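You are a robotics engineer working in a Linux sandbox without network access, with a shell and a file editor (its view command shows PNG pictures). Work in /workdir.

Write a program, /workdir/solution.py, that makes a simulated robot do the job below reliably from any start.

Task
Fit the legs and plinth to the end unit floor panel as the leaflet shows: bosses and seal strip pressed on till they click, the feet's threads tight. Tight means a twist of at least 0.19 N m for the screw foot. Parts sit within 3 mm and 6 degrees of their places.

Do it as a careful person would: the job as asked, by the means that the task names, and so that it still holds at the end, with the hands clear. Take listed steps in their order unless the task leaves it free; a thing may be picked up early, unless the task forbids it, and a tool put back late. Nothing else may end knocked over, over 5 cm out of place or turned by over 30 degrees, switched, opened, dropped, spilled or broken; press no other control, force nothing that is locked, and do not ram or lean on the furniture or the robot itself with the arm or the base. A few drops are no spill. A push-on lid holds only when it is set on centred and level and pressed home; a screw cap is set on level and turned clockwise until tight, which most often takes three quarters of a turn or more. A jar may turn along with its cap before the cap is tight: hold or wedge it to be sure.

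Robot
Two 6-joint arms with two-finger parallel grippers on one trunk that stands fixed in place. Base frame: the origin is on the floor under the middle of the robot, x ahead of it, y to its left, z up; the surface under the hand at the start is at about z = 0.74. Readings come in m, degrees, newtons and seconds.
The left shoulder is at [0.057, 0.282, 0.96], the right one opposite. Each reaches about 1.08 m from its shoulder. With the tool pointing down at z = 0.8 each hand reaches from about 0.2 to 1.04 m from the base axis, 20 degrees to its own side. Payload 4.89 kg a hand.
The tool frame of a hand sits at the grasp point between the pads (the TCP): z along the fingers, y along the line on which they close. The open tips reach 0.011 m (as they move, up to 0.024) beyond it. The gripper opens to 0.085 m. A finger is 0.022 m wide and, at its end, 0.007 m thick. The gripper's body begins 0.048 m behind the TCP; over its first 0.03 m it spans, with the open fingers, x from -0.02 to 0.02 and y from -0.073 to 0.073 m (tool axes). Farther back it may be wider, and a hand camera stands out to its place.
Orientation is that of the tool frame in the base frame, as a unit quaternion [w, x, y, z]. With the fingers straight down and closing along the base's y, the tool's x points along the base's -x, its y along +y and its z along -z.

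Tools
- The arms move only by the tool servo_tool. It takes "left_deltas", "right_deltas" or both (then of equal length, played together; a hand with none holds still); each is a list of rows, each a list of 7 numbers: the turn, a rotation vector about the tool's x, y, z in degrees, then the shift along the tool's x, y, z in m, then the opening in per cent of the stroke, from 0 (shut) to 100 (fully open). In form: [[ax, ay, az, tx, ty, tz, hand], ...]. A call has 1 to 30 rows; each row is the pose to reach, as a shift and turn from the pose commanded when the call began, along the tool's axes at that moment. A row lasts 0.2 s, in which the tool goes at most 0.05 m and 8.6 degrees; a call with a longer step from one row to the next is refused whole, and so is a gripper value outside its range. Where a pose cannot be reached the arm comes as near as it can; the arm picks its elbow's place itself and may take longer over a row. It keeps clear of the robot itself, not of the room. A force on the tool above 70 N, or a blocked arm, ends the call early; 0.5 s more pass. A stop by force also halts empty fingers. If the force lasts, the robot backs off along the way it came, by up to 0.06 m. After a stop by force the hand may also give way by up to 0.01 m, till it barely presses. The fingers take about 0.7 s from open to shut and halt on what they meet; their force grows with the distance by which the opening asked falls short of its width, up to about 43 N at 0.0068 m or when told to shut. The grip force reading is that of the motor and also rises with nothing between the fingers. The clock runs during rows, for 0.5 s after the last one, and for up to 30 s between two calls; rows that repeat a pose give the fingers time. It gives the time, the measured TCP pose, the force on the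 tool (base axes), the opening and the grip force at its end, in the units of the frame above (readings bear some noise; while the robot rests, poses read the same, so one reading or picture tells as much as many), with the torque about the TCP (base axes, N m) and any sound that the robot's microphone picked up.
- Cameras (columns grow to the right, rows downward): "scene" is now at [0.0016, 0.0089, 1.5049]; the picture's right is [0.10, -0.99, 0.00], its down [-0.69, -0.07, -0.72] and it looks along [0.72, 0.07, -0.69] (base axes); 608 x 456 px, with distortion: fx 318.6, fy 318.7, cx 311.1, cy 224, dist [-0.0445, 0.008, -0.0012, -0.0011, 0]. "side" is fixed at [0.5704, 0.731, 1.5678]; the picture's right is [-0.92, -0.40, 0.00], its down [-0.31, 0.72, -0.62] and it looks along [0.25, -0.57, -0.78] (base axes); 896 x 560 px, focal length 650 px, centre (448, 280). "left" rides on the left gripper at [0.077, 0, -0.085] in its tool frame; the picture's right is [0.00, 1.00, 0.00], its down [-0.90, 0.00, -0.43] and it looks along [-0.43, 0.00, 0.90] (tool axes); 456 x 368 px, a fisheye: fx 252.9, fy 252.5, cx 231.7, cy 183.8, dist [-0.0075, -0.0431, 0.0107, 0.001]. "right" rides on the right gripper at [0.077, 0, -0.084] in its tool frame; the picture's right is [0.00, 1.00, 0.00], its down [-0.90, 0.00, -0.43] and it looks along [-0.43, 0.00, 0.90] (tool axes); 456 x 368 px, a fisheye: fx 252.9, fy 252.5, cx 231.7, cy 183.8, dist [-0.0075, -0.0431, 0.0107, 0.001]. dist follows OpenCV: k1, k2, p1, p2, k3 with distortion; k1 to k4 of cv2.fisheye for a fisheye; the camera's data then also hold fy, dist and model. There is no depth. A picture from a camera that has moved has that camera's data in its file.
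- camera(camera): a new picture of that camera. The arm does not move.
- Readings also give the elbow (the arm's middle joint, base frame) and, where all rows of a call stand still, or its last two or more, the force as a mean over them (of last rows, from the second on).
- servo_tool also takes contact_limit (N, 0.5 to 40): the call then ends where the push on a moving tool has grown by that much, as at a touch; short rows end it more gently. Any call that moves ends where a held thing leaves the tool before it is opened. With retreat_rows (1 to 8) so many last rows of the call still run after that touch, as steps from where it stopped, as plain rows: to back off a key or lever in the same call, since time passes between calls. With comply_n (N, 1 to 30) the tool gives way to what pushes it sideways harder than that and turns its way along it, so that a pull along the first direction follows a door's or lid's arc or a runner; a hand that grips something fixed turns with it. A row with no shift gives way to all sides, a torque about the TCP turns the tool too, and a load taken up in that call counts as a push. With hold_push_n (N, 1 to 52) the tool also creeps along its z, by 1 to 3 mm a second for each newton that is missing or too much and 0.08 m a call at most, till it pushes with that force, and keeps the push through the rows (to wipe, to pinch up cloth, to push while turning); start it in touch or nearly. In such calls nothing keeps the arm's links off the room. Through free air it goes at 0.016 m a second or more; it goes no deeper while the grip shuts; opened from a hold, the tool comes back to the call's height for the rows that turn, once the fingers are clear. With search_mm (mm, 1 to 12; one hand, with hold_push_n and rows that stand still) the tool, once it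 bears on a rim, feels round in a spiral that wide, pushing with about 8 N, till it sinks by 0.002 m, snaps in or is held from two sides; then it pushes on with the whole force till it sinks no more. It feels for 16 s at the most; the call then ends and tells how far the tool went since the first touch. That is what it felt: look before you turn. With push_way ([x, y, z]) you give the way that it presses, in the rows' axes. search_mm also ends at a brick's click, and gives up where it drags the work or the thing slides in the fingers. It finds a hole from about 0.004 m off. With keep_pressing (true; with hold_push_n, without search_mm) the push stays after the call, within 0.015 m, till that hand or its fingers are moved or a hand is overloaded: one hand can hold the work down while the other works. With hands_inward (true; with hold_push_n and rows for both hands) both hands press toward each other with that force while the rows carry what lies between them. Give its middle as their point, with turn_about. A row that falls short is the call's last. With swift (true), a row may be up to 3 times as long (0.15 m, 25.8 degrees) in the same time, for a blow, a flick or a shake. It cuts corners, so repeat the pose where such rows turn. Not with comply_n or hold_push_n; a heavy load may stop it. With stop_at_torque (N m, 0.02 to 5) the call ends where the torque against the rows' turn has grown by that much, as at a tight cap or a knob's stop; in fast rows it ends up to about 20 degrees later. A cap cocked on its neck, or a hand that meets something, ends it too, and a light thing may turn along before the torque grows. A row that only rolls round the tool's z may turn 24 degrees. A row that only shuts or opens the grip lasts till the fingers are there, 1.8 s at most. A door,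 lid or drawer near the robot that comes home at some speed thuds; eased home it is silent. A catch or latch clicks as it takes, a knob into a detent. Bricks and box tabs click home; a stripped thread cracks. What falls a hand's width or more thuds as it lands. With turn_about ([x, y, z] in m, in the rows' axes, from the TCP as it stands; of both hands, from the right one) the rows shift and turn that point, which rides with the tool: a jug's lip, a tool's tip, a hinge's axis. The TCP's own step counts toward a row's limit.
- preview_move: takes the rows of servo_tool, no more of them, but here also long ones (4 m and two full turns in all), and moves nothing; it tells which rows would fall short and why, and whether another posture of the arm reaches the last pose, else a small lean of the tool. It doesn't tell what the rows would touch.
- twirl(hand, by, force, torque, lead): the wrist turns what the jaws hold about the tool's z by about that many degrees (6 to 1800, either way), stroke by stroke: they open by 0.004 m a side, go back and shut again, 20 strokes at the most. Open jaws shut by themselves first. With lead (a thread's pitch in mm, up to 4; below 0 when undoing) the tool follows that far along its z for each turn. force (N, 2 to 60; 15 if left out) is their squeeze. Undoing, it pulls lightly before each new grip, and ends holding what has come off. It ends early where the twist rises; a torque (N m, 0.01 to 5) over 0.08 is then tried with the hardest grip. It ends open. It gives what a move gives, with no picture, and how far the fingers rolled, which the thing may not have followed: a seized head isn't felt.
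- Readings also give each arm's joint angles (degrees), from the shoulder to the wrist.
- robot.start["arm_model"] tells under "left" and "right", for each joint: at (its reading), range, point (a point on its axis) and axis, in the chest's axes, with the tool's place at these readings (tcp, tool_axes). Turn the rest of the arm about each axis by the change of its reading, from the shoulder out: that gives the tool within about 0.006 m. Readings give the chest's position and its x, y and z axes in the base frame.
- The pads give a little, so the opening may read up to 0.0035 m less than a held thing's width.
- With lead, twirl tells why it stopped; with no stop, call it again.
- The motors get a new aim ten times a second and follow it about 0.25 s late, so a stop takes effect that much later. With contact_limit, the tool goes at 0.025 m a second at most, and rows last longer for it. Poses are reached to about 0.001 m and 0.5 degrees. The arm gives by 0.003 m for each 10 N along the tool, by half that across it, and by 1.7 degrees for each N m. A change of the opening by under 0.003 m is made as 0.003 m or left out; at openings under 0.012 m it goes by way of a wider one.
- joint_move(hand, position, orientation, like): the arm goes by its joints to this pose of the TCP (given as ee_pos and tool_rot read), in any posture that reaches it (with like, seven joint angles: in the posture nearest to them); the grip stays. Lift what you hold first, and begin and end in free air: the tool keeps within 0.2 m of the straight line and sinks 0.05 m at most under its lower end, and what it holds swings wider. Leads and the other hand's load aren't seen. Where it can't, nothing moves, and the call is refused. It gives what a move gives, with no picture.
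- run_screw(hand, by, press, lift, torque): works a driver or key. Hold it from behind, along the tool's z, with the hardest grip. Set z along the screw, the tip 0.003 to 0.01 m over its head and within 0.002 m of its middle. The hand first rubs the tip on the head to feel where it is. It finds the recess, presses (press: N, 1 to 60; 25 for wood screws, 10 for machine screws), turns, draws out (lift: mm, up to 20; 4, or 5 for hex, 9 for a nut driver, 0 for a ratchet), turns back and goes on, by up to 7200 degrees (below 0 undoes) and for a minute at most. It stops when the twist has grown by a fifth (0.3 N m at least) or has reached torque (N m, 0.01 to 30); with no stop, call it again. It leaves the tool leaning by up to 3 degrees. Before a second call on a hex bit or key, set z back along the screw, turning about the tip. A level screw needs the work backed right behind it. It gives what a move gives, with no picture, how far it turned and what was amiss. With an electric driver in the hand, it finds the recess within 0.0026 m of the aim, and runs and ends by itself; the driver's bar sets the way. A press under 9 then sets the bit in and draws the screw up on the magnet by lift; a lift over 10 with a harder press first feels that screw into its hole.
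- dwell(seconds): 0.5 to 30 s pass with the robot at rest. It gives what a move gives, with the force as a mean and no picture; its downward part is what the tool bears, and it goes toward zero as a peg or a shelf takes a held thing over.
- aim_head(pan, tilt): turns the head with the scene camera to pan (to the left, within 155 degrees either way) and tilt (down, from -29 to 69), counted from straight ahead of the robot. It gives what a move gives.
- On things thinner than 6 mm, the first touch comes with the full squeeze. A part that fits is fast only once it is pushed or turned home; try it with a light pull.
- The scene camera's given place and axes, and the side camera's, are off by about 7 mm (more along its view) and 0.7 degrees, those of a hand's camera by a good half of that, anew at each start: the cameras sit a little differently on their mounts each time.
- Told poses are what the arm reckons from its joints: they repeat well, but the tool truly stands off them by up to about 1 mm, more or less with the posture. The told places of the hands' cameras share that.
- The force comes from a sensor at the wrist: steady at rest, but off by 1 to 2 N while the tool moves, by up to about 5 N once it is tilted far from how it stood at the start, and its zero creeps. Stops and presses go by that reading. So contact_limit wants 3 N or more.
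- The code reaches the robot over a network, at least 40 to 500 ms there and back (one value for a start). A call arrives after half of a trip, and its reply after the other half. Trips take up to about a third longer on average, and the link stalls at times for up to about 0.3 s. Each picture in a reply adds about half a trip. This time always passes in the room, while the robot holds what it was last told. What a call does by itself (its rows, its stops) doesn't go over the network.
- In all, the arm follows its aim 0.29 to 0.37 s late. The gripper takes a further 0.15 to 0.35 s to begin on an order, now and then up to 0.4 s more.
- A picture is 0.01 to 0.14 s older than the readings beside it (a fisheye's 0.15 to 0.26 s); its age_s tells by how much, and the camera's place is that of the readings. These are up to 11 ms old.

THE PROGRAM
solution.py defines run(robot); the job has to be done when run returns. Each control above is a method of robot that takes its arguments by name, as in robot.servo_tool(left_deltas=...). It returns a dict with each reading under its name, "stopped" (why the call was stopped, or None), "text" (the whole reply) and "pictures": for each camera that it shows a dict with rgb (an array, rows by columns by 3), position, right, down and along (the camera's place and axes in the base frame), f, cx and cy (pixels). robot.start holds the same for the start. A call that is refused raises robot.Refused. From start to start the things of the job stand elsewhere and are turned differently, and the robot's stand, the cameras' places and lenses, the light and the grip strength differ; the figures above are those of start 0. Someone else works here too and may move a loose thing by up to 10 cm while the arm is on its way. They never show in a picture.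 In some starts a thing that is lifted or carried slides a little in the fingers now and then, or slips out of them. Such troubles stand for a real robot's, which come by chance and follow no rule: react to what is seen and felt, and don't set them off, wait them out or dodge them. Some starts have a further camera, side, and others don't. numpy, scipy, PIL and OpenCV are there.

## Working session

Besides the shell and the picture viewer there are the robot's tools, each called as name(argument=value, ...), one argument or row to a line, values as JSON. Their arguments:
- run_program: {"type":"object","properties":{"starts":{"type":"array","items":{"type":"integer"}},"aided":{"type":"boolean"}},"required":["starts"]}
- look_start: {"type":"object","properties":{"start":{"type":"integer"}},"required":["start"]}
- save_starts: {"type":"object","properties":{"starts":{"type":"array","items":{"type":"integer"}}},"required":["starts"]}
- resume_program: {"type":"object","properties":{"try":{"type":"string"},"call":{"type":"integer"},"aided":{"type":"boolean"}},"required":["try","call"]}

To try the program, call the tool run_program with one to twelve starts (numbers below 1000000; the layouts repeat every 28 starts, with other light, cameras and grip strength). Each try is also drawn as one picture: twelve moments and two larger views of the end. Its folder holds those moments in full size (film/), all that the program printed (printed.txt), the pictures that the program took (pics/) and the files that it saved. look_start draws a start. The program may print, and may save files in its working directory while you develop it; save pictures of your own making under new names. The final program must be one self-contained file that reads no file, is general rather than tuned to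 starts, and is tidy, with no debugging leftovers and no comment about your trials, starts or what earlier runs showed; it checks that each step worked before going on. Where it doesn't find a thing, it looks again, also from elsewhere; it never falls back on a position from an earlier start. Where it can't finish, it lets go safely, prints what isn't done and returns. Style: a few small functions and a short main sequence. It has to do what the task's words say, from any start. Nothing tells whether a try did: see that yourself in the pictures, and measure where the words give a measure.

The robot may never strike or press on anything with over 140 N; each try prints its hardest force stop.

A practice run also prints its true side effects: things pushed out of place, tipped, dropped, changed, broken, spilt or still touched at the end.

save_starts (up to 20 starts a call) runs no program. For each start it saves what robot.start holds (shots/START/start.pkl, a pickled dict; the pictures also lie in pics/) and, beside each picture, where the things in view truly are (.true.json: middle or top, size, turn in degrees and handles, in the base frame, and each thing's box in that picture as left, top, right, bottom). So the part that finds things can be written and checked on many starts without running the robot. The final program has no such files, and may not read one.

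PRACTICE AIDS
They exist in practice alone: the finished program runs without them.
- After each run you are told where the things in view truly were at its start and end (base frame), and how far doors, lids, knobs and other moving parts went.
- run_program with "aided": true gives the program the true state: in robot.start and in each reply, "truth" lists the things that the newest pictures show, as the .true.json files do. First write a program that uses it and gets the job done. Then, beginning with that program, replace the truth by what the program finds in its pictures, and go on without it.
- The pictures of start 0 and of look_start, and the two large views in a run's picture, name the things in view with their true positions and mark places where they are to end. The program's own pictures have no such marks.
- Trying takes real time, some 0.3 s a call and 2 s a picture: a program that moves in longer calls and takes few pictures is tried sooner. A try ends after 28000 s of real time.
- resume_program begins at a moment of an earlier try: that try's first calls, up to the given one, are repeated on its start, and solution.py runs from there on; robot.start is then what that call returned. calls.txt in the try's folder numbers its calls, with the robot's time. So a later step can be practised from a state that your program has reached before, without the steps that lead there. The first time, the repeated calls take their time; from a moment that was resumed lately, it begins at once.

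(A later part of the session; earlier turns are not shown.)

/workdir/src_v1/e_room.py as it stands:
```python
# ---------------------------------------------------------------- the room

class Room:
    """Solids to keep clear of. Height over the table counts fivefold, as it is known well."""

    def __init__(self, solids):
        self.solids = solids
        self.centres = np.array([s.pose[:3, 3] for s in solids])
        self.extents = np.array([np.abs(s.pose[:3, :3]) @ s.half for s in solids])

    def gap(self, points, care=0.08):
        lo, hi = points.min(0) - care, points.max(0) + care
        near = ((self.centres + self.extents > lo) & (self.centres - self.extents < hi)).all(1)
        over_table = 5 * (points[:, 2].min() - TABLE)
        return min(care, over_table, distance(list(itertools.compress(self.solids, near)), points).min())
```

```bash
cd /workdir; ls; wc -l src/*.py; cat build.sh; cat dev_head.py
```

```text
build.sh
dev.py
dev_head.py
ex1.py
ex2.py
ex3.py
ex4.py
ex5.py
ex6.py
ex7.py
ex8.py
m1.py
m2.py
m3.py
m4.py
m5.pkl
m5.py
mock.py
mont.py
off.py
pics
plotall.py
runs
shots
solution.py
src
src_v1
start0
t_b.py
t_c.py
t_f.py
t_g.py
t_m.py
t_plan.py
t_survey.py
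t_tri.py
t_x.py
t_y.py
truths.py
v
  146 src/a_geometry.py
   30 src/b_hand.py
   74 src/c_parts.py
  144 src/d_view.py
  186 src/d_w_search.py
   22 src/e_room.py
  179 src/f_arm.py
  130 src/g_cell.py
  161 src/h_plan.py
  129 src/i_skills.py
 1201 total
#!/bin/bash
# build.sh [extra.py [state.pkl]] : development build
cd /workdir; cat src/[a-z]_*.py dev_head.py $1 > solution.py
if [ -n "$2" ]; then echo "STATE = '$(base64 -w0 $2)'" >> solution.py; fi
python3 -c "import ast;ast.parse(open('solution.py').read())"
import pickle, os, time, base64
np.set_printoptions(suppress=True, precision=4, linewidth=200)
def log(*a):
    print(*[np.round(x, 4 if np.abs(x).max() < 1.2 else 2) if isinstance(x, (float, np.ndarray)) else x for x in a], flush=True)
class Dev:
    def __init__(s, robot, n=0): s.robot, s.n, s.start, s.Refused, s.last = robot, n, robot.start, robot.Refused, robot.start
    def __getattr__(s, k):
        def f(**a):
            r = getattr(s.robot, k)(**a); s.n += 1; s.last = r
            extra = [l for l in r['text'].split('\n') if not l.startswith(('time_s', 'left_', 'right_', 'chest', 'head pan', 'stopped')) and 'joints allow' not in l and l.strip()]
            if k != 'camera' and (extra and k != 'dwell' or r['stopped'] or set(a) - {'left_deltas', 'right_deltas', 'seconds'}):
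                print('    #%d %.0fs %s' % (s.n, r['time_s'], k), {x: (np.round(y, 2).tolist()) for x, y in a.items() if not x.endswith('deltas') and x != 'hand'}, (r['stopped'] or '').replace('the force on the tool changed by as much as was asked; the commanded pose now lies on the row'+chr(39)+'s line, as far along as the tool got', 'TOUCH'), ' / '.join(extra)[:400], flush=True)
            if k == 'camera': s.pic = r['pictures'][a['camera']]
            return r
        return f
SHAPES = {s.name: s for s in KIT}
def save(cell, label):
    dev = cell.arms[0].robot
    st = dict(n=dev.n, parts=[{**vars(p), 'shape': p.shape.name} for p in cell.parts], furniture=[tuple(s) for s in cell.furniture], clutter=cell.clutter,
              arms=[(a.mount, a.asked) for a in cell.arms], model=dev.start['arm_model'], readings={k: v for k, v in cell.readings.items() if k not in ('pictures', 'truth')})
    pickle.dump(st, open('state_%d.pkl' % dev.n, 'wb')); print('== saved', label, 'call', dev.n, 't', cell.readings['time_s'], flush=True)
def restore(robot):
    if 'STATE' not in globals(): return Cell(Dev(robot)), False
    st = pickle.loads(base64.b64decode(STATE)); dev = Dev(robot, st['n'])
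    dev.start = {**st['readings'], **robot.start, 'arm_model': st['model']}
    cell = Cell(dev); cell.furniture = [Solid(*s) for s in st['furniture']]; cell.clutter = st['clutter'] or cell.clutter
    for d in st['parts']:
        p = Part(SHAPES[d['shape']], d['pose']); vars(p).update({k: v for k, v in d.items() if k != 'shape'}); cell.parts.append(p)
    for a, (m, asked) in zip(cell.arms, st['arms']): a.mount, a.asked = m, asked
    return cell, True
def mm(T): return as_vector(T)*[1e3,1e3,1e3,1,1,1]
def truth(cell, *names):
    for t in cell.arms[0].robot.last.get('truth') or []:
        if any(n in t['name'] for n in names) and np.linalg.norm(np.array(t['centre'])[:2]-cell.panel.pose[:2,3])<0.17: print('      true', t['name'], t['centre'], 'yaw', t['yaw'], 'tilt', t['tilt'])

def keep(kind, view, **data):
    """dev: store a picture with what was believed about it"""
    global KEPT
    KEPT = globals().get('KEPT', 0) + 1
    lens = {k: v for k, v in view.lens.items() if k != 'rgb'}
    png = cv2.imencode('.png', np.asarray(view.lens['rgb'])[:, :, ::-1])[1].tobytes()
    pickle.dump(dict(kind=kind, lens=lens, png=png, mount=view.mount, blockers=[tuple(b) for b in view.blockers], **data), open('k%03d_%s.pkl' % (KEPT, kind), 'wb'))
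    return KEPT
def dump(cell): return [(p.shape.name, p.pose.copy(), p.fitted) for p in cell.parts]
```

```bash
cd /workdir; cat src/a_geometry.py src/b_hand.py src/c_parts.py
```

```text
import itertools
from collections import namedtuple

import cv2
import numpy as np
from scipy import ndimage
from scipy.spatial import cKDTree
from scipy.spatial.transform import Rotation

# ---------------------------------------------------------------- poses (4 x 4 matrices, m and degrees)

X, Y, Z = np.eye(3)
inv = np.linalg.inv


def unit(v):
    return v / (np.linalg.norm(v, axis=-1, keepdims=True) + 1e-12)


def shift(x=0.0, y=0.0, z=0.0):
    T = np.eye(4)
    T[:3, 3] = x, y, z
    return T


def turn(axis, degrees):
    T = np.eye(4)
    T[:3, :3] = Rotation.from_rotvec(unit(np.asarray(axis, float)) * np.radians(degrees)).as_matrix()
    return T


def nudge(v):
    """The pose of a shift v[:3] and a rotation vector v[3:] in degrees."""
    T = shift(*v[:3])
    T[:3, :3] = Rotation.from_rotvec(np.radians(v[3:6])).as_matrix()
    return T


def as_vector(T):
    return np.r_[T[:3, 3], np.degrees(Rotation.from_matrix(T[:3, :3]).as_rotvec())]


def apply(T, points):
    return np.asarray(points, float) @ T[:3, :3].T + T[:3, 3]


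def heading(v):
    return np.degrees(np.arctan2(v[1], v[0]))


def tilt(T):
    return np.degrees(np.arccos(np.clip(T[2, 2], -1, 1)))


def wrap(degrees):
    return (degrees + 180) % 360 - 180


# ---------------------------------------------------------------- solids: boxes and upright cylinders

Solid = namedtuple("Solid", "pose half round")


def box(x0, x1, y0, y1, z0, z1):
    lo, hi = np.array([x0, y0, z0]), np.array([x1, y1, z1])
    return Solid(shift(*(lo + hi) / 2), np.abs(hi - lo) / 2, False)


def rod(radius, z0, z1, x=0.0, y=0.0):
    return Solid(shift(x, y, (z0 + z1) / 2), np.array([radius, radius, abs(z1 - z0) / 2]), True)


def placed(T, solids):
    return [s._replace(pose=T @ s.pose) for s in solids]


def distance(solids, points):
    """Signed distance from each point to the nearest solid."""
    best = np.full(len(points), 1.0)
    for s in solids:
        p = (points - s.pose[:3, 3]) @ s.pose[:3, :3]
        if s.round:
            d = np.c_[np.hypot(p[:, 0], p[:, 1]) - s.half[0], np.abs(p[:, 2]) - s.half[2]]
        else:
            d = np.abs(p) - s.half
        best = np.minimum(best, np.linalg.norm(np.maximum(d, 0), axis=1) + np.minimum(d.max(1), 0))
    return best


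def hidden(solids, eye, points, grow=0.0):
    """Whether a solid stands between the eye and each point."""
    out = np.zeros(len(points), bool)
    for s in solids:
        o = (eye - s.pose[:3, 3]) @ s.pose[:3, :3]
        d = (points - eye) @ s.pose[:3, :3] + 1e-12
        half = s.half + grow
        a, b = (-half - o) / d, (half - o) / d
        near, far = np.minimum(a, b).max(1), np.maximum(a, b).min(1)
        if s.round:
            dd, od = (d[:, :2] ** 2).sum(1), d[:, :2] @ o[:2]
            root = np.sqrt(np.maximum(od ** 2 - dd * (o[:2] @ o[:2] - half[0] ** 2), 0))
            near, far = np.maximum(near, (-od - root) / dd), np.minimum(far, (-od + root) / dd)
        out |= np.maximum(near, 0) < np.minimum(far, 1)
    return out


def lattice(solids, step):
    """Points that fill the solids, their surfaces included."""
    points = []
    for s in solids:
        axes = [np.linspace(-h, h, int(2 * h / step) + 2) for h in s.half]
        p = np.stack(np.meshgrid(*axes), -1).reshape(-1, 3)
        if s.round:
            p[:, :2] *= (np.abs(p[:, :2]).max(1) / (np.hypot(p[:, 0], p[:, 1]) + 1e-12))[:, None]
        points.append(apply(s.pose, p))
    return np.vstack(points)


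def outline(solids, eye, step):
    """Points on the edges, rims and silhouettes of the solids, and the direction of the edge at each."""
    points, along = [], []

    def line(s, a, b):
        n = max(2, int(np.linalg.norm(b - a) / step))
        points.append(apply(s.pose, a + np.outer((np.arange(n) + 0.5) / n, b - a)))
        along.append(np.tile(s.pose[:3, :3] @ unit(b - a), (n, 1)))

    for s in solids:
        if s.round:
            a = np.linspace(0, 2 * np.pi, max(12, int(2 * np.pi * s.half[0] / step)), endpoint=False)
            for z in {-s.half[2], s.half[2]}:
                points.append(apply(s.pose, np.c_[s.half[0] * np.cos(a), s.half[0] * np.sin(a), z + 0 * a]))
                along.append(np.c_[-np.sin(a), np.cos(a), 0 * a] @ s.pose[:3, :3].T)
            o = (eye - s.pose[:3, 3]) @ s.pose[:3, :3]
            if s.half[2] > 0.002 and np.hypot(o[0], o[1]) > 1.05 * s.half[0]:
                for sign in (-1, 1):
                    a = np.arctan2(o[1], o[0]) + sign * np.arccos(s.half[0] / np.hypot(o[0], o[1]))
                    p = s.half[0] * np.array([np.cos(a), np.sin(a), 0])
                    line(s, p - s.half[2] * Z, p + s.half[2] * Z)
        else:
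            for i, u, v in itertools.product(range(3), (-1, 1), (-1, 1)):
                if s.half[i] > 0.002:
                    line(s, np.roll([-1, u, v], i) * s.half, np.roll([1, u, v], i) * s.half)
    return np.vstack(points), np.vstack(along)


# ---------------------------------------------------------------- the hand's shape

STROKE = 0.085
DOWN = turn(Y, 180)
CAMERA = shift(0.077, 0, -0.085) @ turn(Y, -25.5) @ turn(Z, 90)


def tip_reach(opening):
    """How far the fingertips reach beyond the TCP."""
    return np.sqrt(0.0575 ** 2 - (opening / 2 - 0.0057) ** 2) - 0.033


def hand_solids(opening):
    w, tip = opening / 2, tip_reach(opening)
    spread = np.degrees(np.arcsin((w - 0.0057) / 0.0575))
    solids = [box(-0.031, 0.031, -0.04, 0.04, -0.09, -0.065), rod(0.039, -0.2, -0.09),
              box(-0.06, -0.03, -0.02, 0.02, -0.12, -0.08)]
    for s in (-1, 1):
        solids += [box(-0.011, 0.011, s * w, s * (w + 0.0075), tip - 0.038, tip),
                   box(-0.008, 0.008, s * w, s * (w + 0.014), tip - 0.038, tip - 0.012),
                   box(-0.0175, 0.0175, s * (w + 0.002), s * (w + 0.032), -0.06, tip - 0.037),
                   box(-0.0175, 0.0175, s * 0.02, s * (0.06 + w / 3), -0.09, -0.055)]
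        solids += placed(shift(0, s * 0.013, -0.083) @ turn(X, -s * spread), [box(-0.0195, 0.0195, -0.006, 0.006, 0, 0.062)])
    return solids


CAMERA_SOLIDS = placed(CAMERA, [box(-0.014, 0.014, -0.014, 0.014, -0.028, 0.001)]) + [
    box(0.035, 0.075, -0.005, 0.005, -0.125, -0.1)]


# ---------------------------------------------------------------- the parts

TABLE = 0.74
THICKNESS = 0.018
LEGS = [(x, y) for x in (0.0335, -0.0615) for y in (0.105, -0.105)]

# Colours as (log red/green, log blue/green, darkest, brightest), relative to the table's green.
GREEN, WOOD = (0, 0, -1.6, 0.8), (0.27, -0.12, -1.6, 0.8)
ORANGE, BLUE = (0.62, -0.55, -1.6, 0.8), (-0.3, 0.7, -2.6, 0.3)


def grey(darkest, brightest):
    return 0.085, 0.2, darkest, brightest


class Shape:
    """A kind of part. marks are further edges on it; rests are the tilts (axis, degrees) at which it can lie,
    the usual ones first; period is the turn about its z after which it looks the same (0: any turn);
    bore is the radius of a hole right through it."""

    def __init__(self, name, solids, colour, marks=(), rests=((Y, 0),), usual=1, period=360, step=0.003, bore=-1):
        self.name, self.solids, self.colour, self.marks = name, solids, colour, list(marks)
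        self.drawn = solids + self.marks
        self.rests, self.usual, self.period, self.step = rests, usual, period, step
        self.points = lattice(solids, 0.008)
        self.middle = self.points.mean(0)
        cloud = np.random.default_rng(0).uniform(self.points.min(0) - 0.016, self.points.max(0) + 0.016, (20000, 3))
        depth = np.maximum(distance(solids, cloud), bore - np.hypot(cloud[:, 0], cloud[:, 1]))
        self.inside, self.around = cloud[depth < -0.001][:90], cloud[(depth > 0.007) & (depth < 0.016)][:110]


def both(make):
    return [solid for s in (1, -1) for solid in make(s)]


PANEL = Shape("floor panel", [box(-0.0995, 0.0995, -0.15, 0.15, -THICKNESS, 0)], grey(0.1, 1.2),
              [rod(0.007, 0, 0, x, y) for x, y in LEGS], step=0.004)
BOSS = Shape("leg boss", [rod(0.029, 0, 0.003), rod(0.0207, 0.003, 0.0315), rod(0.0065, -0.011, 0)], grey(-3.5, -0.4),
             [rod(0.0147, 0.0315, 0.0315)], [(Y, 0), (Y, 26), (Y, 106), (Y, 180)], usual=2, period=0)
TUBE = Shape("leg tube", [rod(0.0163, 0.026, 0.13), rod(0.0142, 0, 0.026)], grey(-3.5, 0.35),
             [rod(0.011, 0.13, 0.13)], [(Y, 0), (Y, 90)], period=0)
FOOT = Shape("screw foot", [rod(0.0277, 0.0325, 0.0415), rod(0.01, 0, 0.0325)], grey(-3.5, 0.1),
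             rests=[(Y, 0), (Y, 61.5), (Y, 180)], period=0)
RING = Shape("peg ring", [rod(0.0207, 0, 0.0125), box(0.02, 0.0448, -0.006, 0.006, 0, 0.011),
                          rod(0.0032, 0.011, 0.027, 0.0401)], ORANGE,
             [rod(0.017, 0.0125, 0.0125)], [(Y, 0), (Y, 164), (X, 90), (X, -90)], step=0.002, bore=0.017)
BOARD = Shape("plinth board", [box(-0.008, 0.008, -0.15, 0.15, 0, 0.09)] + both(lambda s: [
    box(-0.008, 0.008, s * 0.0452, s * 0.15, 0.09, 0.14), box(-0.0237, -0.008, s * 0.094, s * 0.116, 0.046, 0.054)]), BLUE,
    both(lambda s: [box(-0.009, -0.008, s * 0.085, s * 0.125, 0.0375, 0.0625)]), step=0.004)
GRILLE = Shape("vent grille", [box(-0.0076, 0.0076, -0.0442, 0.0442, 0, 0.05)] + both(lambda s: [
    box(s * 0.0085, s * 0.0111, -0.0507, 0.0507, 0, 0.039)]), grey(-1.6, 0.7), rests=[(Y, 0), (Y, 90)], period=180)
STRIP = Shape("seal strip", [box(-0.0105, 0.0105, -0.15, 0.15, 0, 0.012)], grey(-0.7, 1.2), period=180, step=0.005)
KIT = {PANEL: 1, BOARD: 1, STRIP: 1, GRILLE: 1, RING: 2, TUBE: 4, BOSS: 4, FOOT: 4}


class Part:
    """One of the kit's parts and where it is."""

    def __init__(self, shape, pose):
        self.shape, self.pose, self.fitted = shape, pose, False

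    @property
    def solids(self):
        return placed(self.pose, self.shape.solids)

    @property
    def middle(self):
        return apply(self.pose, self.shape.middle)


def solids_of(parts):
    return [solid for part in parts for solid in part.solids]
```

```bash
cd /workdir; cat src/d_view.py src/d_w_search.py src/e_room.py
```

```text
# ---------------------------------------------------------------- pictures and fitting shapes to them

class View:
    """A picture, where it was taken, and what stood in its way."""

    def __init__(self, picture, mount, blockers=()):
        self.lens, self.mount, self.blockers = picture, mount, list(blockers)
        self.told = shift(*picture["position"])
        axes = np.column_stack([picture["right"], picture["down"], picture["along"]])
        self.told[:3, :3] = Rotation.from_matrix(axes).as_matrix()
        self.rgb = cv2.GaussianBlur(np.asarray(picture["rgb"], np.float32), (0, 0), 0.7)
        log = np.log(self.rgb + 4)
        tone = np.dstack([log[..., 0] - log[..., 1], log[..., 2] - log[..., 1], log[..., 1]])
        green = np.array([-0.06, -0.24, 4.95])
        for width in (0.12, 0.06, 0.04):
            table = (np.hypot(tone[..., 0] - green[0], (tone[..., 1] - green[1]) / 1.5) < width) & (tone[..., 2] > 3.8)
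            if table.sum() > 1500:
                green = np.median(tone[table], axis=0)
        self.tone = tone - green
        self.open_pixels = None

    @property
    def pose(self):
        return self.told @ self.mount

    def pixels(self, local):
        """Columns and rows of points given in the camera's own frame."""
        lens, k = self.lens, self.lens.get("dist", np.zeros(5))
        x, y, z = local.T
        if lens.get("model") == "fisheye":
            r = np.hypot(x, y) + 1e-12
            t = np.minimum(np.arctan2(r, z), 1.3)
            scale = t * (1 + t * t * (k[0] + t * t * (k[1] + t * t * (k[2] + t * t * k[3])))) / r
            u, v = x * scale, y * scale
        else:
            x, y = np.clip([x, y] / np.maximum(z, 1e-3), -1.6, 1.6)
            r2 = x * x + y * y
            scale = 1 + r2 * (k[0] + r2 * (k[1] + r2 * k[4]))
            u = x * scale + 2 * k[2] * x * y + k[3] * (r2 + 2 * x * x)
            v = y * scale + 2 * k[3] * x * y + k[2] * (r2 + 2 * y * y)
        return np.c_[lens["f"] * u + lens["cx"], lens.get("fy", lens["f"]) * v + lens["cy"]]

    def project(self, points):
        return self.pixels(apply(inv(self.pose), points))

    def inside(self, uv, border=4):
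        rows, columns = self.rgb.shape[:2]
        ok = ((uv > border) & (uv < np.array([columns, rows]) - 1 - border)).all(1)
        if self.lens.get("model") == "fisheye":
            ok &= np.hypot(uv[:, 0] - self.lens["cx"], uv[:, 1] - self.lens["cy"]) < 0.95 * self.lens["f"]
        return ok

    def pixel_index(self, points):
        """Each point's index in the flattened picture; -1 if it is outside or behind the hand."""
        rows, columns = self.rgb.shape[:2]
        if self.open_pixels is None:
            blocked = np.zeros((rows, columns), np.uint8)
            for solid in self.blockers:
                corners = apply(inv(self.pose), lattice([solid], 0.01))
                cv2.fillConvexPoly(blocked, cv2.convexHull(self.pixels(corners).round().astype(np.int32)), 1)
            self.open_pixels = cv2.dilate(blocked, np.ones((7, 7), np.uint8)).ravel() == 0
        uv = self.project(points)
        index = np.where(self.inside(uv), uv[:, 1].round() * columns + uv[:, 0].round(), -1).astype(np.int32)
        return np.where(self.open_pixels[index], index, -1)

    def sample(self, image, uv):
        uv = uv.astype(np.float32)
        return cv2.remap(image, uv[..., 0], uv[..., 1], cv2.INTER_CUBIC, borderMode=cv2.BORDER_REPLICATE)

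    def contour(self, shape, pose, others=()):
        """The visible edge points of a shape (in its own frame), their pixels and their normals in the picture."""
        eye = self.pose[:3, 3]
        local_eye = apply(inv(pose), eye)
        points, along = outline(shape.drawn, local_eye, shape.step)
        keep = ~hidden(shape.solids, local_eye, points, -0.0002)
        world = apply(pose, points[keep])
        uv = self.project(world)
        tangent = unit(self.project(world + 1e-4 * along[keep] @ pose[:3, :3].T) - uv)
        ok = self.inside(uv) & ~hidden(self.blockers + list(others), eye, world, 0.0005)
        return points[keep][ok], uv[ok], tangent[ok] @ np.array([[0, 1], [-1, 0]])

    def edges(self, uv, normals, reach):
        """How far along each normal the best edge lies (pixels), and how clear it is (0 to 1)."""
        s = np.arange(-reach - 1, reach + 1.01, 0.5)
        across = uv[:, None] + s[None, :, None] * normals[:, None]
        side = normals[:, None, ::-1] * np.array([1, -1])
        line = sum(self.sample(self.rgb, across + k * side) for k in (-1, 0, 1)) / 3
        slope = np.linalg.norm(line[:, 2:] - line[:, :-2], axis=2)
        left, mid, right = slope[:, :-2], slope[:, 1:-1], slope[:, 2:]
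        s, rows = s[2:-2], np.arange(len(uv))
        clear = mid / (mid + 2 + 0.06 * line[:, 2:-2].mean(2)) * ((mid >= left) & (mid > right))
        best = np.argmax(clear * np.exp(-0.5 * (s / reach) ** 2), axis=1)
        a, b, c = left[rows, best], mid[rows, best], right[rows, best]
        return s[best] + np.clip(0.25 * (a - c) / (a - 2 * b + c - 1e-6), -0.25, 0.25), clear[rows, best]


def adjust(shape, views, model, spread, reaches, others=()):
    """Least squares on edges. model(x, view) gives the shape's pose as that view's camera would have to be shown it;
    spread is how far each x may be from zero. Returns x and the share of the outline that lies on clear edges."""
    spread = np.asarray(spread, float)
    x, support = np.zeros(len(spread)), 0.0
    for reach in reaches:
        rows, errors, weights = [], [], []
        for view in views:
            points, uv, normals = view.contour(shape, model(x, view), others)
            if len(points) < 6:
                continue
            error, clear = view.edges(uv, normals, reach)
            moved = [view.project(apply(model(x + d, view), points)) - uv for d in np.diag(spread * 1e-3)]
            rows.append(np.column_stack([(m * normals).sum(1) * 1e3 for m in moved]))
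            errors.append(error)
            weights.append(clear)
        if not rows:
            return x, 0.0
        J, error, clear = np.vstack(rows), np.concatenate(errors), np.concatenate(weights)
        step = np.zeros(len(x))
        for width in (reach, 0.5 * reach, 0.3 * reach, 0.3 * reach):
            w = clear ** 2 / (1 + ((error - J @ step) / width) ** 2) ** 2
            step = np.linalg.solve(J.T @ (w[:, None] * J) + np.eye(len(x)), J.T @ (w * error) - x / spread)
        x = x + step * spread
        support = np.mean(np.minimum(clear / 0.5, 1) * np.exp(-0.5 * ((error - J @ step) / 0.8) ** 2))
    return x, support


def fit(shape, pose, views, spread, frame=None, reaches=(6, 4, 3, 2, 2), others=()):
    """Refines a pose; spread bounds its shifts and turns along the axes of frame (the base's, at the pose's origin)."""
    frame = shift(*pose[:3, 3]) if frame is None else frame
    rest = inv(frame) @ pose
    x, support = adjust(shape, views, lambda x, view: frame @ nudge(x) @ rest, spread, reaches, others)
    return frame @ nudge(x) @ rest, support


def calibrate(views, panel):
    """Finds how one hand's camera really sits on its mount, from its views of the panel."""
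    mount = views[0].mount

    def model(x, view):
        return view.pose @ inv(view.told @ mount @ nudge(x[:6])) @ panel @ nudge(x[6:])

    spread = [0.003] * 3 + [0.4] * 3 + [0.005, 0.005, 0.0003, 0.02, 0.02, 2]
    x, support = adjust(PANEL, views, model, spread, (10, 8, 6, 4, 3, 2, 2))
    return mount @ nudge(x[:6]), panel @ nudge(x[6:]), support


# ---------------------------------------------------------------- finding parts

VOXEL = 0.005


def likeness(tone, colour):
    """How well colours (from View.tone) match a colour, 0 to 1."""
    red, blue, darkest, brightest = colour
    width = {ORANGE: 0.17, BLUE: 0.2}.get(colour, 0.055) + 0.03 * np.clip(-tone[..., 2], 0, 3)
    off = np.hypot(tone[..., 0] - red, tone[..., 1] - blue) / width
    beyond = np.maximum(np.maximum(darkest - tone[..., 2], tone[..., 2] - brightest), 0) / 0.15
    return np.exp(-0.5 * (np.maximum(off - 1, 0) ** 2 + beyond ** 2))


class Volume:
    """The space over a patch of the table, with the colour that each view sees through each voxel."""

    def __init__(self, views, low, high):
        self.origin = np.array([*low, TABLE + VOXEL / 2])
        axes = [np.arange(a, b, VOXEL) for a, b in zip(self.origin, [*high, TABLE + 0.155])]
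        grid = np.stack(np.meshgrid(*axes, indexing="ij"), -1)
        self.size, self.points, self.views = grid.shape[:3], grid.reshape(-1, 3), views
        self.index = [view.pixel_index(self.points) for view in views]
        self.seen = sum((i >= 0).astype(np.float32) for i in self.index)
        self.vacant = np.ones(len(self.points), bool)

    def remove(self, part, margin=0.004):
        corners = apply(part.pose, part.shape.points)
        near = ((self.points > corners.min(0) - margin) & (self.points < corners.max(0) + margin)).all(1)
        self.vacant[near] &= distance(part.solids, self.points[near]) > margin

    def filled(self, colour):
        """For each voxel, how well the views agree that it has the colour."""
        total = sum(np.append(likeness(view.tone, colour).ravel(), 0)[i] for view, i in zip(self.views, self.index))
        return (self.vacant * (total / np.maximum(self.seen, 1.5)) ** 3).reshape(self.size).astype(np.float32)

    def clutter(self):
        """The points, outside the known parts, through which no view sees the table or a low rack."""
        taken, high = self.vacant & (self.seen >= 3), self.points[:, 2] > TABLE + THICKNESS + VOXEL
        for view, index in zip(self.views, self.index):
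            table, rack, white = (np.append(likeness(view.tone, c).ravel() > 0.7, False)[index] for c in (GREEN, WOOD, PANEL.colour))
            taken &= ~table & ~(high & (rack | white))
        return cKDTree(self.points[taken & (self.points[:, 2] < TABLE + 0.08)])


def resting_poses(shape, usual):
    """The poses in which a part can lie over the origin, on the table or on something as thick as the panel."""
    poses = []
    for axis, angle in shape.rests[:shape.usual if usual else None]:
        lying = turn(axis, angle) @ shift(*-shape.middle)
        lying = shift(z=TABLE - apply(lying, shape.points)[:, 2].min()) @ lying
        period = shape.period if angle % 180 == 0 else 360
        floors = [0] if usual or shape in (PANEL, BOARD) else [0, THICKNESS]
        if shape is BOSS and angle == 0:
            floors = [THICKNESS - 0.011]
        if shape is BOARD:
            floors = [0.006]
        turns = np.arange(0, period or 1, 5 if np.ptp(shape.points) > 0.2 else 15)
        poses += [shift(z=floor) @ turn(Z, way) @ lying for floor in floors for way in turns]
    return poses


def guesses(shape, volume, usual, count):
    """The likeliest poses by colour alone: the part's inside has its colour, and the space around it has not."""
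    filled = volume.filled(shape.colour)
    pad = int(np.ptp(shape.points, axis=0).max() / VOXEL) + 4
    padded = np.pad(filled, ((pad, pad), (pad, pad), (0, 0)))
    poses, scores = resting_poses(shape, usual), []
    for pose in poses:
        means = []
        for points in (shape.inside, shape.around):
            cells = np.round((apply(pose, points) - volume.origin[2] * Z) / VOXEL).astype(int)
            cells = cells[(cells[:, 2] >= 0) & (cells[:, 2] < filled.shape[2])] + [pad, pad, 0]
            means.append(sum(padded[i:i + filled.shape[0], j:j + filled.shape[1], k] for i, j, k in cells) / len(cells))
        scores.append(means[0] - 0.8 * means[1])
    scores = np.array(scores)
    best = scores.max(0)
    peaks = np.argwhere((best == ndimage.maximum_filter(best, 5)) & (best > 0.08))
    found = []
    for i, j in sorted(peaks, key=lambda p: -best[tuple(p)])[:count]:
        nearby = scores[:, max(i - 2, 0):i + 3, max(j - 2, 0):j + 3]
        chosen = []
        for k in np.argsort(-nearby.max((1, 2))):
            alike = [c for c in chosen if abs(tilt(poses[c]) - tilt(poses[k])) < 1]
            if len(alike) < 2 and all(differ(shape, poses[k], poses[c]) for c in alike):
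                chosen.append(k)
                offset = np.add(np.unravel_index(nearby[k].argmax(), nearby[k].shape), [max(i - 2, 0), max(j - 2, 0)])
                found.append(shift(*(volume.origin[:2] + VOXEL * offset)) @ poses[k])
    return found


def differ(shape, a, b):
    axes = [2] if shape.period == 0 else [0, 2]
    return abs(a[2, 3] - b[2, 3]) > 0.01 or min(a[:3, i] @ b[:3, i] for i in axes) < 0.93


def colour_support(shape, pose, views, others=()):
    """The share of the part's picture that has the part's colour."""
    points, shares = apply(pose, shape.inside), []
    for view in views:
        index = view.pixel_index(points[~hidden(others, view.pose[:3, 3], points)])
        shares.append(likeness(view.tone.reshape(-1, 3)[index[index >= 0]], shape.colour))
    shares = np.concatenate(shares)
    return shares.mean() if len(shares) > 5 else 0.0


def silhouette(shape, pose, eye, others):
    """Points on a part's silhouette as seen from the eye, and the way out of it at each."""
    solids = placed(pose, shape.solids)
    points, along = outline(solids, eye, 2 * shape.step)
    out = unit(np.cross(points - eye, along))
    a, b = (hidden(solids, eye, 2 * (points + side * out) - eye) for side in (0.0005, -0.0005))
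    keep = (a != b) & ~hidden(others, eye, points)
    return points[keep], out[keep] * np.where(a[keep], -1, 1)[:, None]


def align(shape, pose, views, others=()):
    """Slides and turns a resting part till its silhouette bounds its colour best."""
    maps = [np.append(cv2.blur(likeness(view.tone, shape.colour), (3, 3)).ravel(), np.nan) for view in views]
    size = np.ptp(shape.points)
    for step in (0.01, 0.006, 0.003, 0.0015)[0 if size > 0.2 else 2:]:
        middle = shift(*apply(pose, shape.middle))
        tries = np.array([middle @ shift(x * step, y * step) @ turn(Z, np.degrees(2 * a * step / size)) @ inv(middle)
                          for x, y, a in itertools.product((0, -2, -1, 1, 2), repeat=3)])
        score = np.zeros(len(tries))
        for view, image in zip(views, maps):
            points, out = silhouette(shape, pose, view.pose[:3, 3], others)
            pairs = np.vstack([points - 0.7 * step * out, points + 0.7 * step * out])
            moved = pairs @ tries[:, :3, :3].transpose(0, 2, 1) + tries[:, None, :3, 3]
            seen = image[view.pixel_index(moved.reshape(-1, 3))].reshape(len(tries), 2, len(points))
            score += np.nansum(seen[:, 0] - seen[:, 1], axis=1)
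        pose = tries[score.argmax()] @ pose
    return pose


def settle(shape, pose, views, others=(), reaches=(6, 4, 3, 2, 2)):
    """Fits a resting part to the views; returns its pose and a score from 0 to 1."""
    spread = [0.004, 0.004, 0.0003, 0.05, 0.05, 8]
    pose, support = fit(shape, pose, views, spread, shift(*apply(pose, shape.middle)), reaches, others)
    return pose, support * colour_support(shape, pose, views, others)


def best_views(views, pose, shape, count):
    points = apply(pose, shape.points[::5])
    worth = [np.mean(v.pixel_index(points) >= 0) / np.linalg.norm(v.pose[:3, 3] - points.mean(0)) for v in views]
    return [views[i] for i in np.argsort(worth)[::-1][:count] if worth[i] > 0]


def overlap(a, b):
    return any(distance(p.solids, apply(q.pose, q.shape.points)).min() < -0.004 for p, q in ((a, b), (b, a)))


def facing(shape, pose, views):
    """Of a pose and its half turn, the one whose marks are where the pictures show edges."""
    marks = Shape(shape.name, shape.solids, shape.colour, step=0.002)
    marks.drawn = shape.marks

    def evidence(T):
        contours = [(view, *view.contour(marks, T)[1:]) for view in views]
        return sum((view.edges(uv, normals, 2)[1] - 0.25).sum() for view, uv, normals in contours if len(uv))

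    return max((pose, pose @ turn(Z, 180)), key=evidence)


def discover(volume, wanted, known, usual, least):
    """The wanted parts ({shape: count}) that the volume's views show, besides the known ones."""
    pool, found, others = [], [], solids_of(known)
    for part in known:
        volume.remove(part)
    for shape, count in wanted.items():
        for guess in guesses(shape, volume, usual, count + 4) if count else ():
            views = best_views(volume.views, guess, shape, 4)
            if views and colour_support(shape, guess, views, others) > 0.3:
                pose, score = settle(shape, align(shape, guess, views, others) if shape.period else guess, views, others)
                pool.append((score, Part(shape, pose), views))
    for score, part, views in sorted(pool, key=lambda entry: -entry[0]):
        lacking = wanted[part.shape] > sum(p.shape is part.shape for p in found)
        if score > least and lacking and not any(overlap(part, p) for p in known + found):
            if part.shape in (PANEL, BOARD):
                pose = align(part.shape, facing(part.shape, part.pose, views), views, others)
                part.pose, score = settle(part.shape, pose, views, others)
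            part.score = score
            found.append(part)
    return found


# ---------------------------------------------------------------- the room

class Room:
    """Solids to keep clear of, and clutter: points that may be taken up by other things.
    Height over the table counts fivefold, as it is known well."""

    def __init__(self, solids, clutter):
        self.solids, self.clutter = solids, clutter
        self.centres = np.array([s.pose[:3, 3] for s in solids])
        self.extents = np.array([np.abs(s.pose[:3, :3]) @ s.half for s in solids])

    def gap(self, points, care=0.08):
        lo, hi = points.min(0) - care, points.max(0) + care
        near = ((self.centres + self.extents > lo) & (self.centres - self.extents < hi)).all(1)
        over_table = 5 * (points[:, 2].min() - TABLE)
        return min(care, over_table, distance(list(itertools.compress(self.solids, near)), points).min())

    def crowding(self, points):
        """A cost for the points that lie in clutter."""
        return np.sqrt(np.isfinite(self.clutter.query(points, distance_upper_bound=VOXEL)[0]).sum())
```

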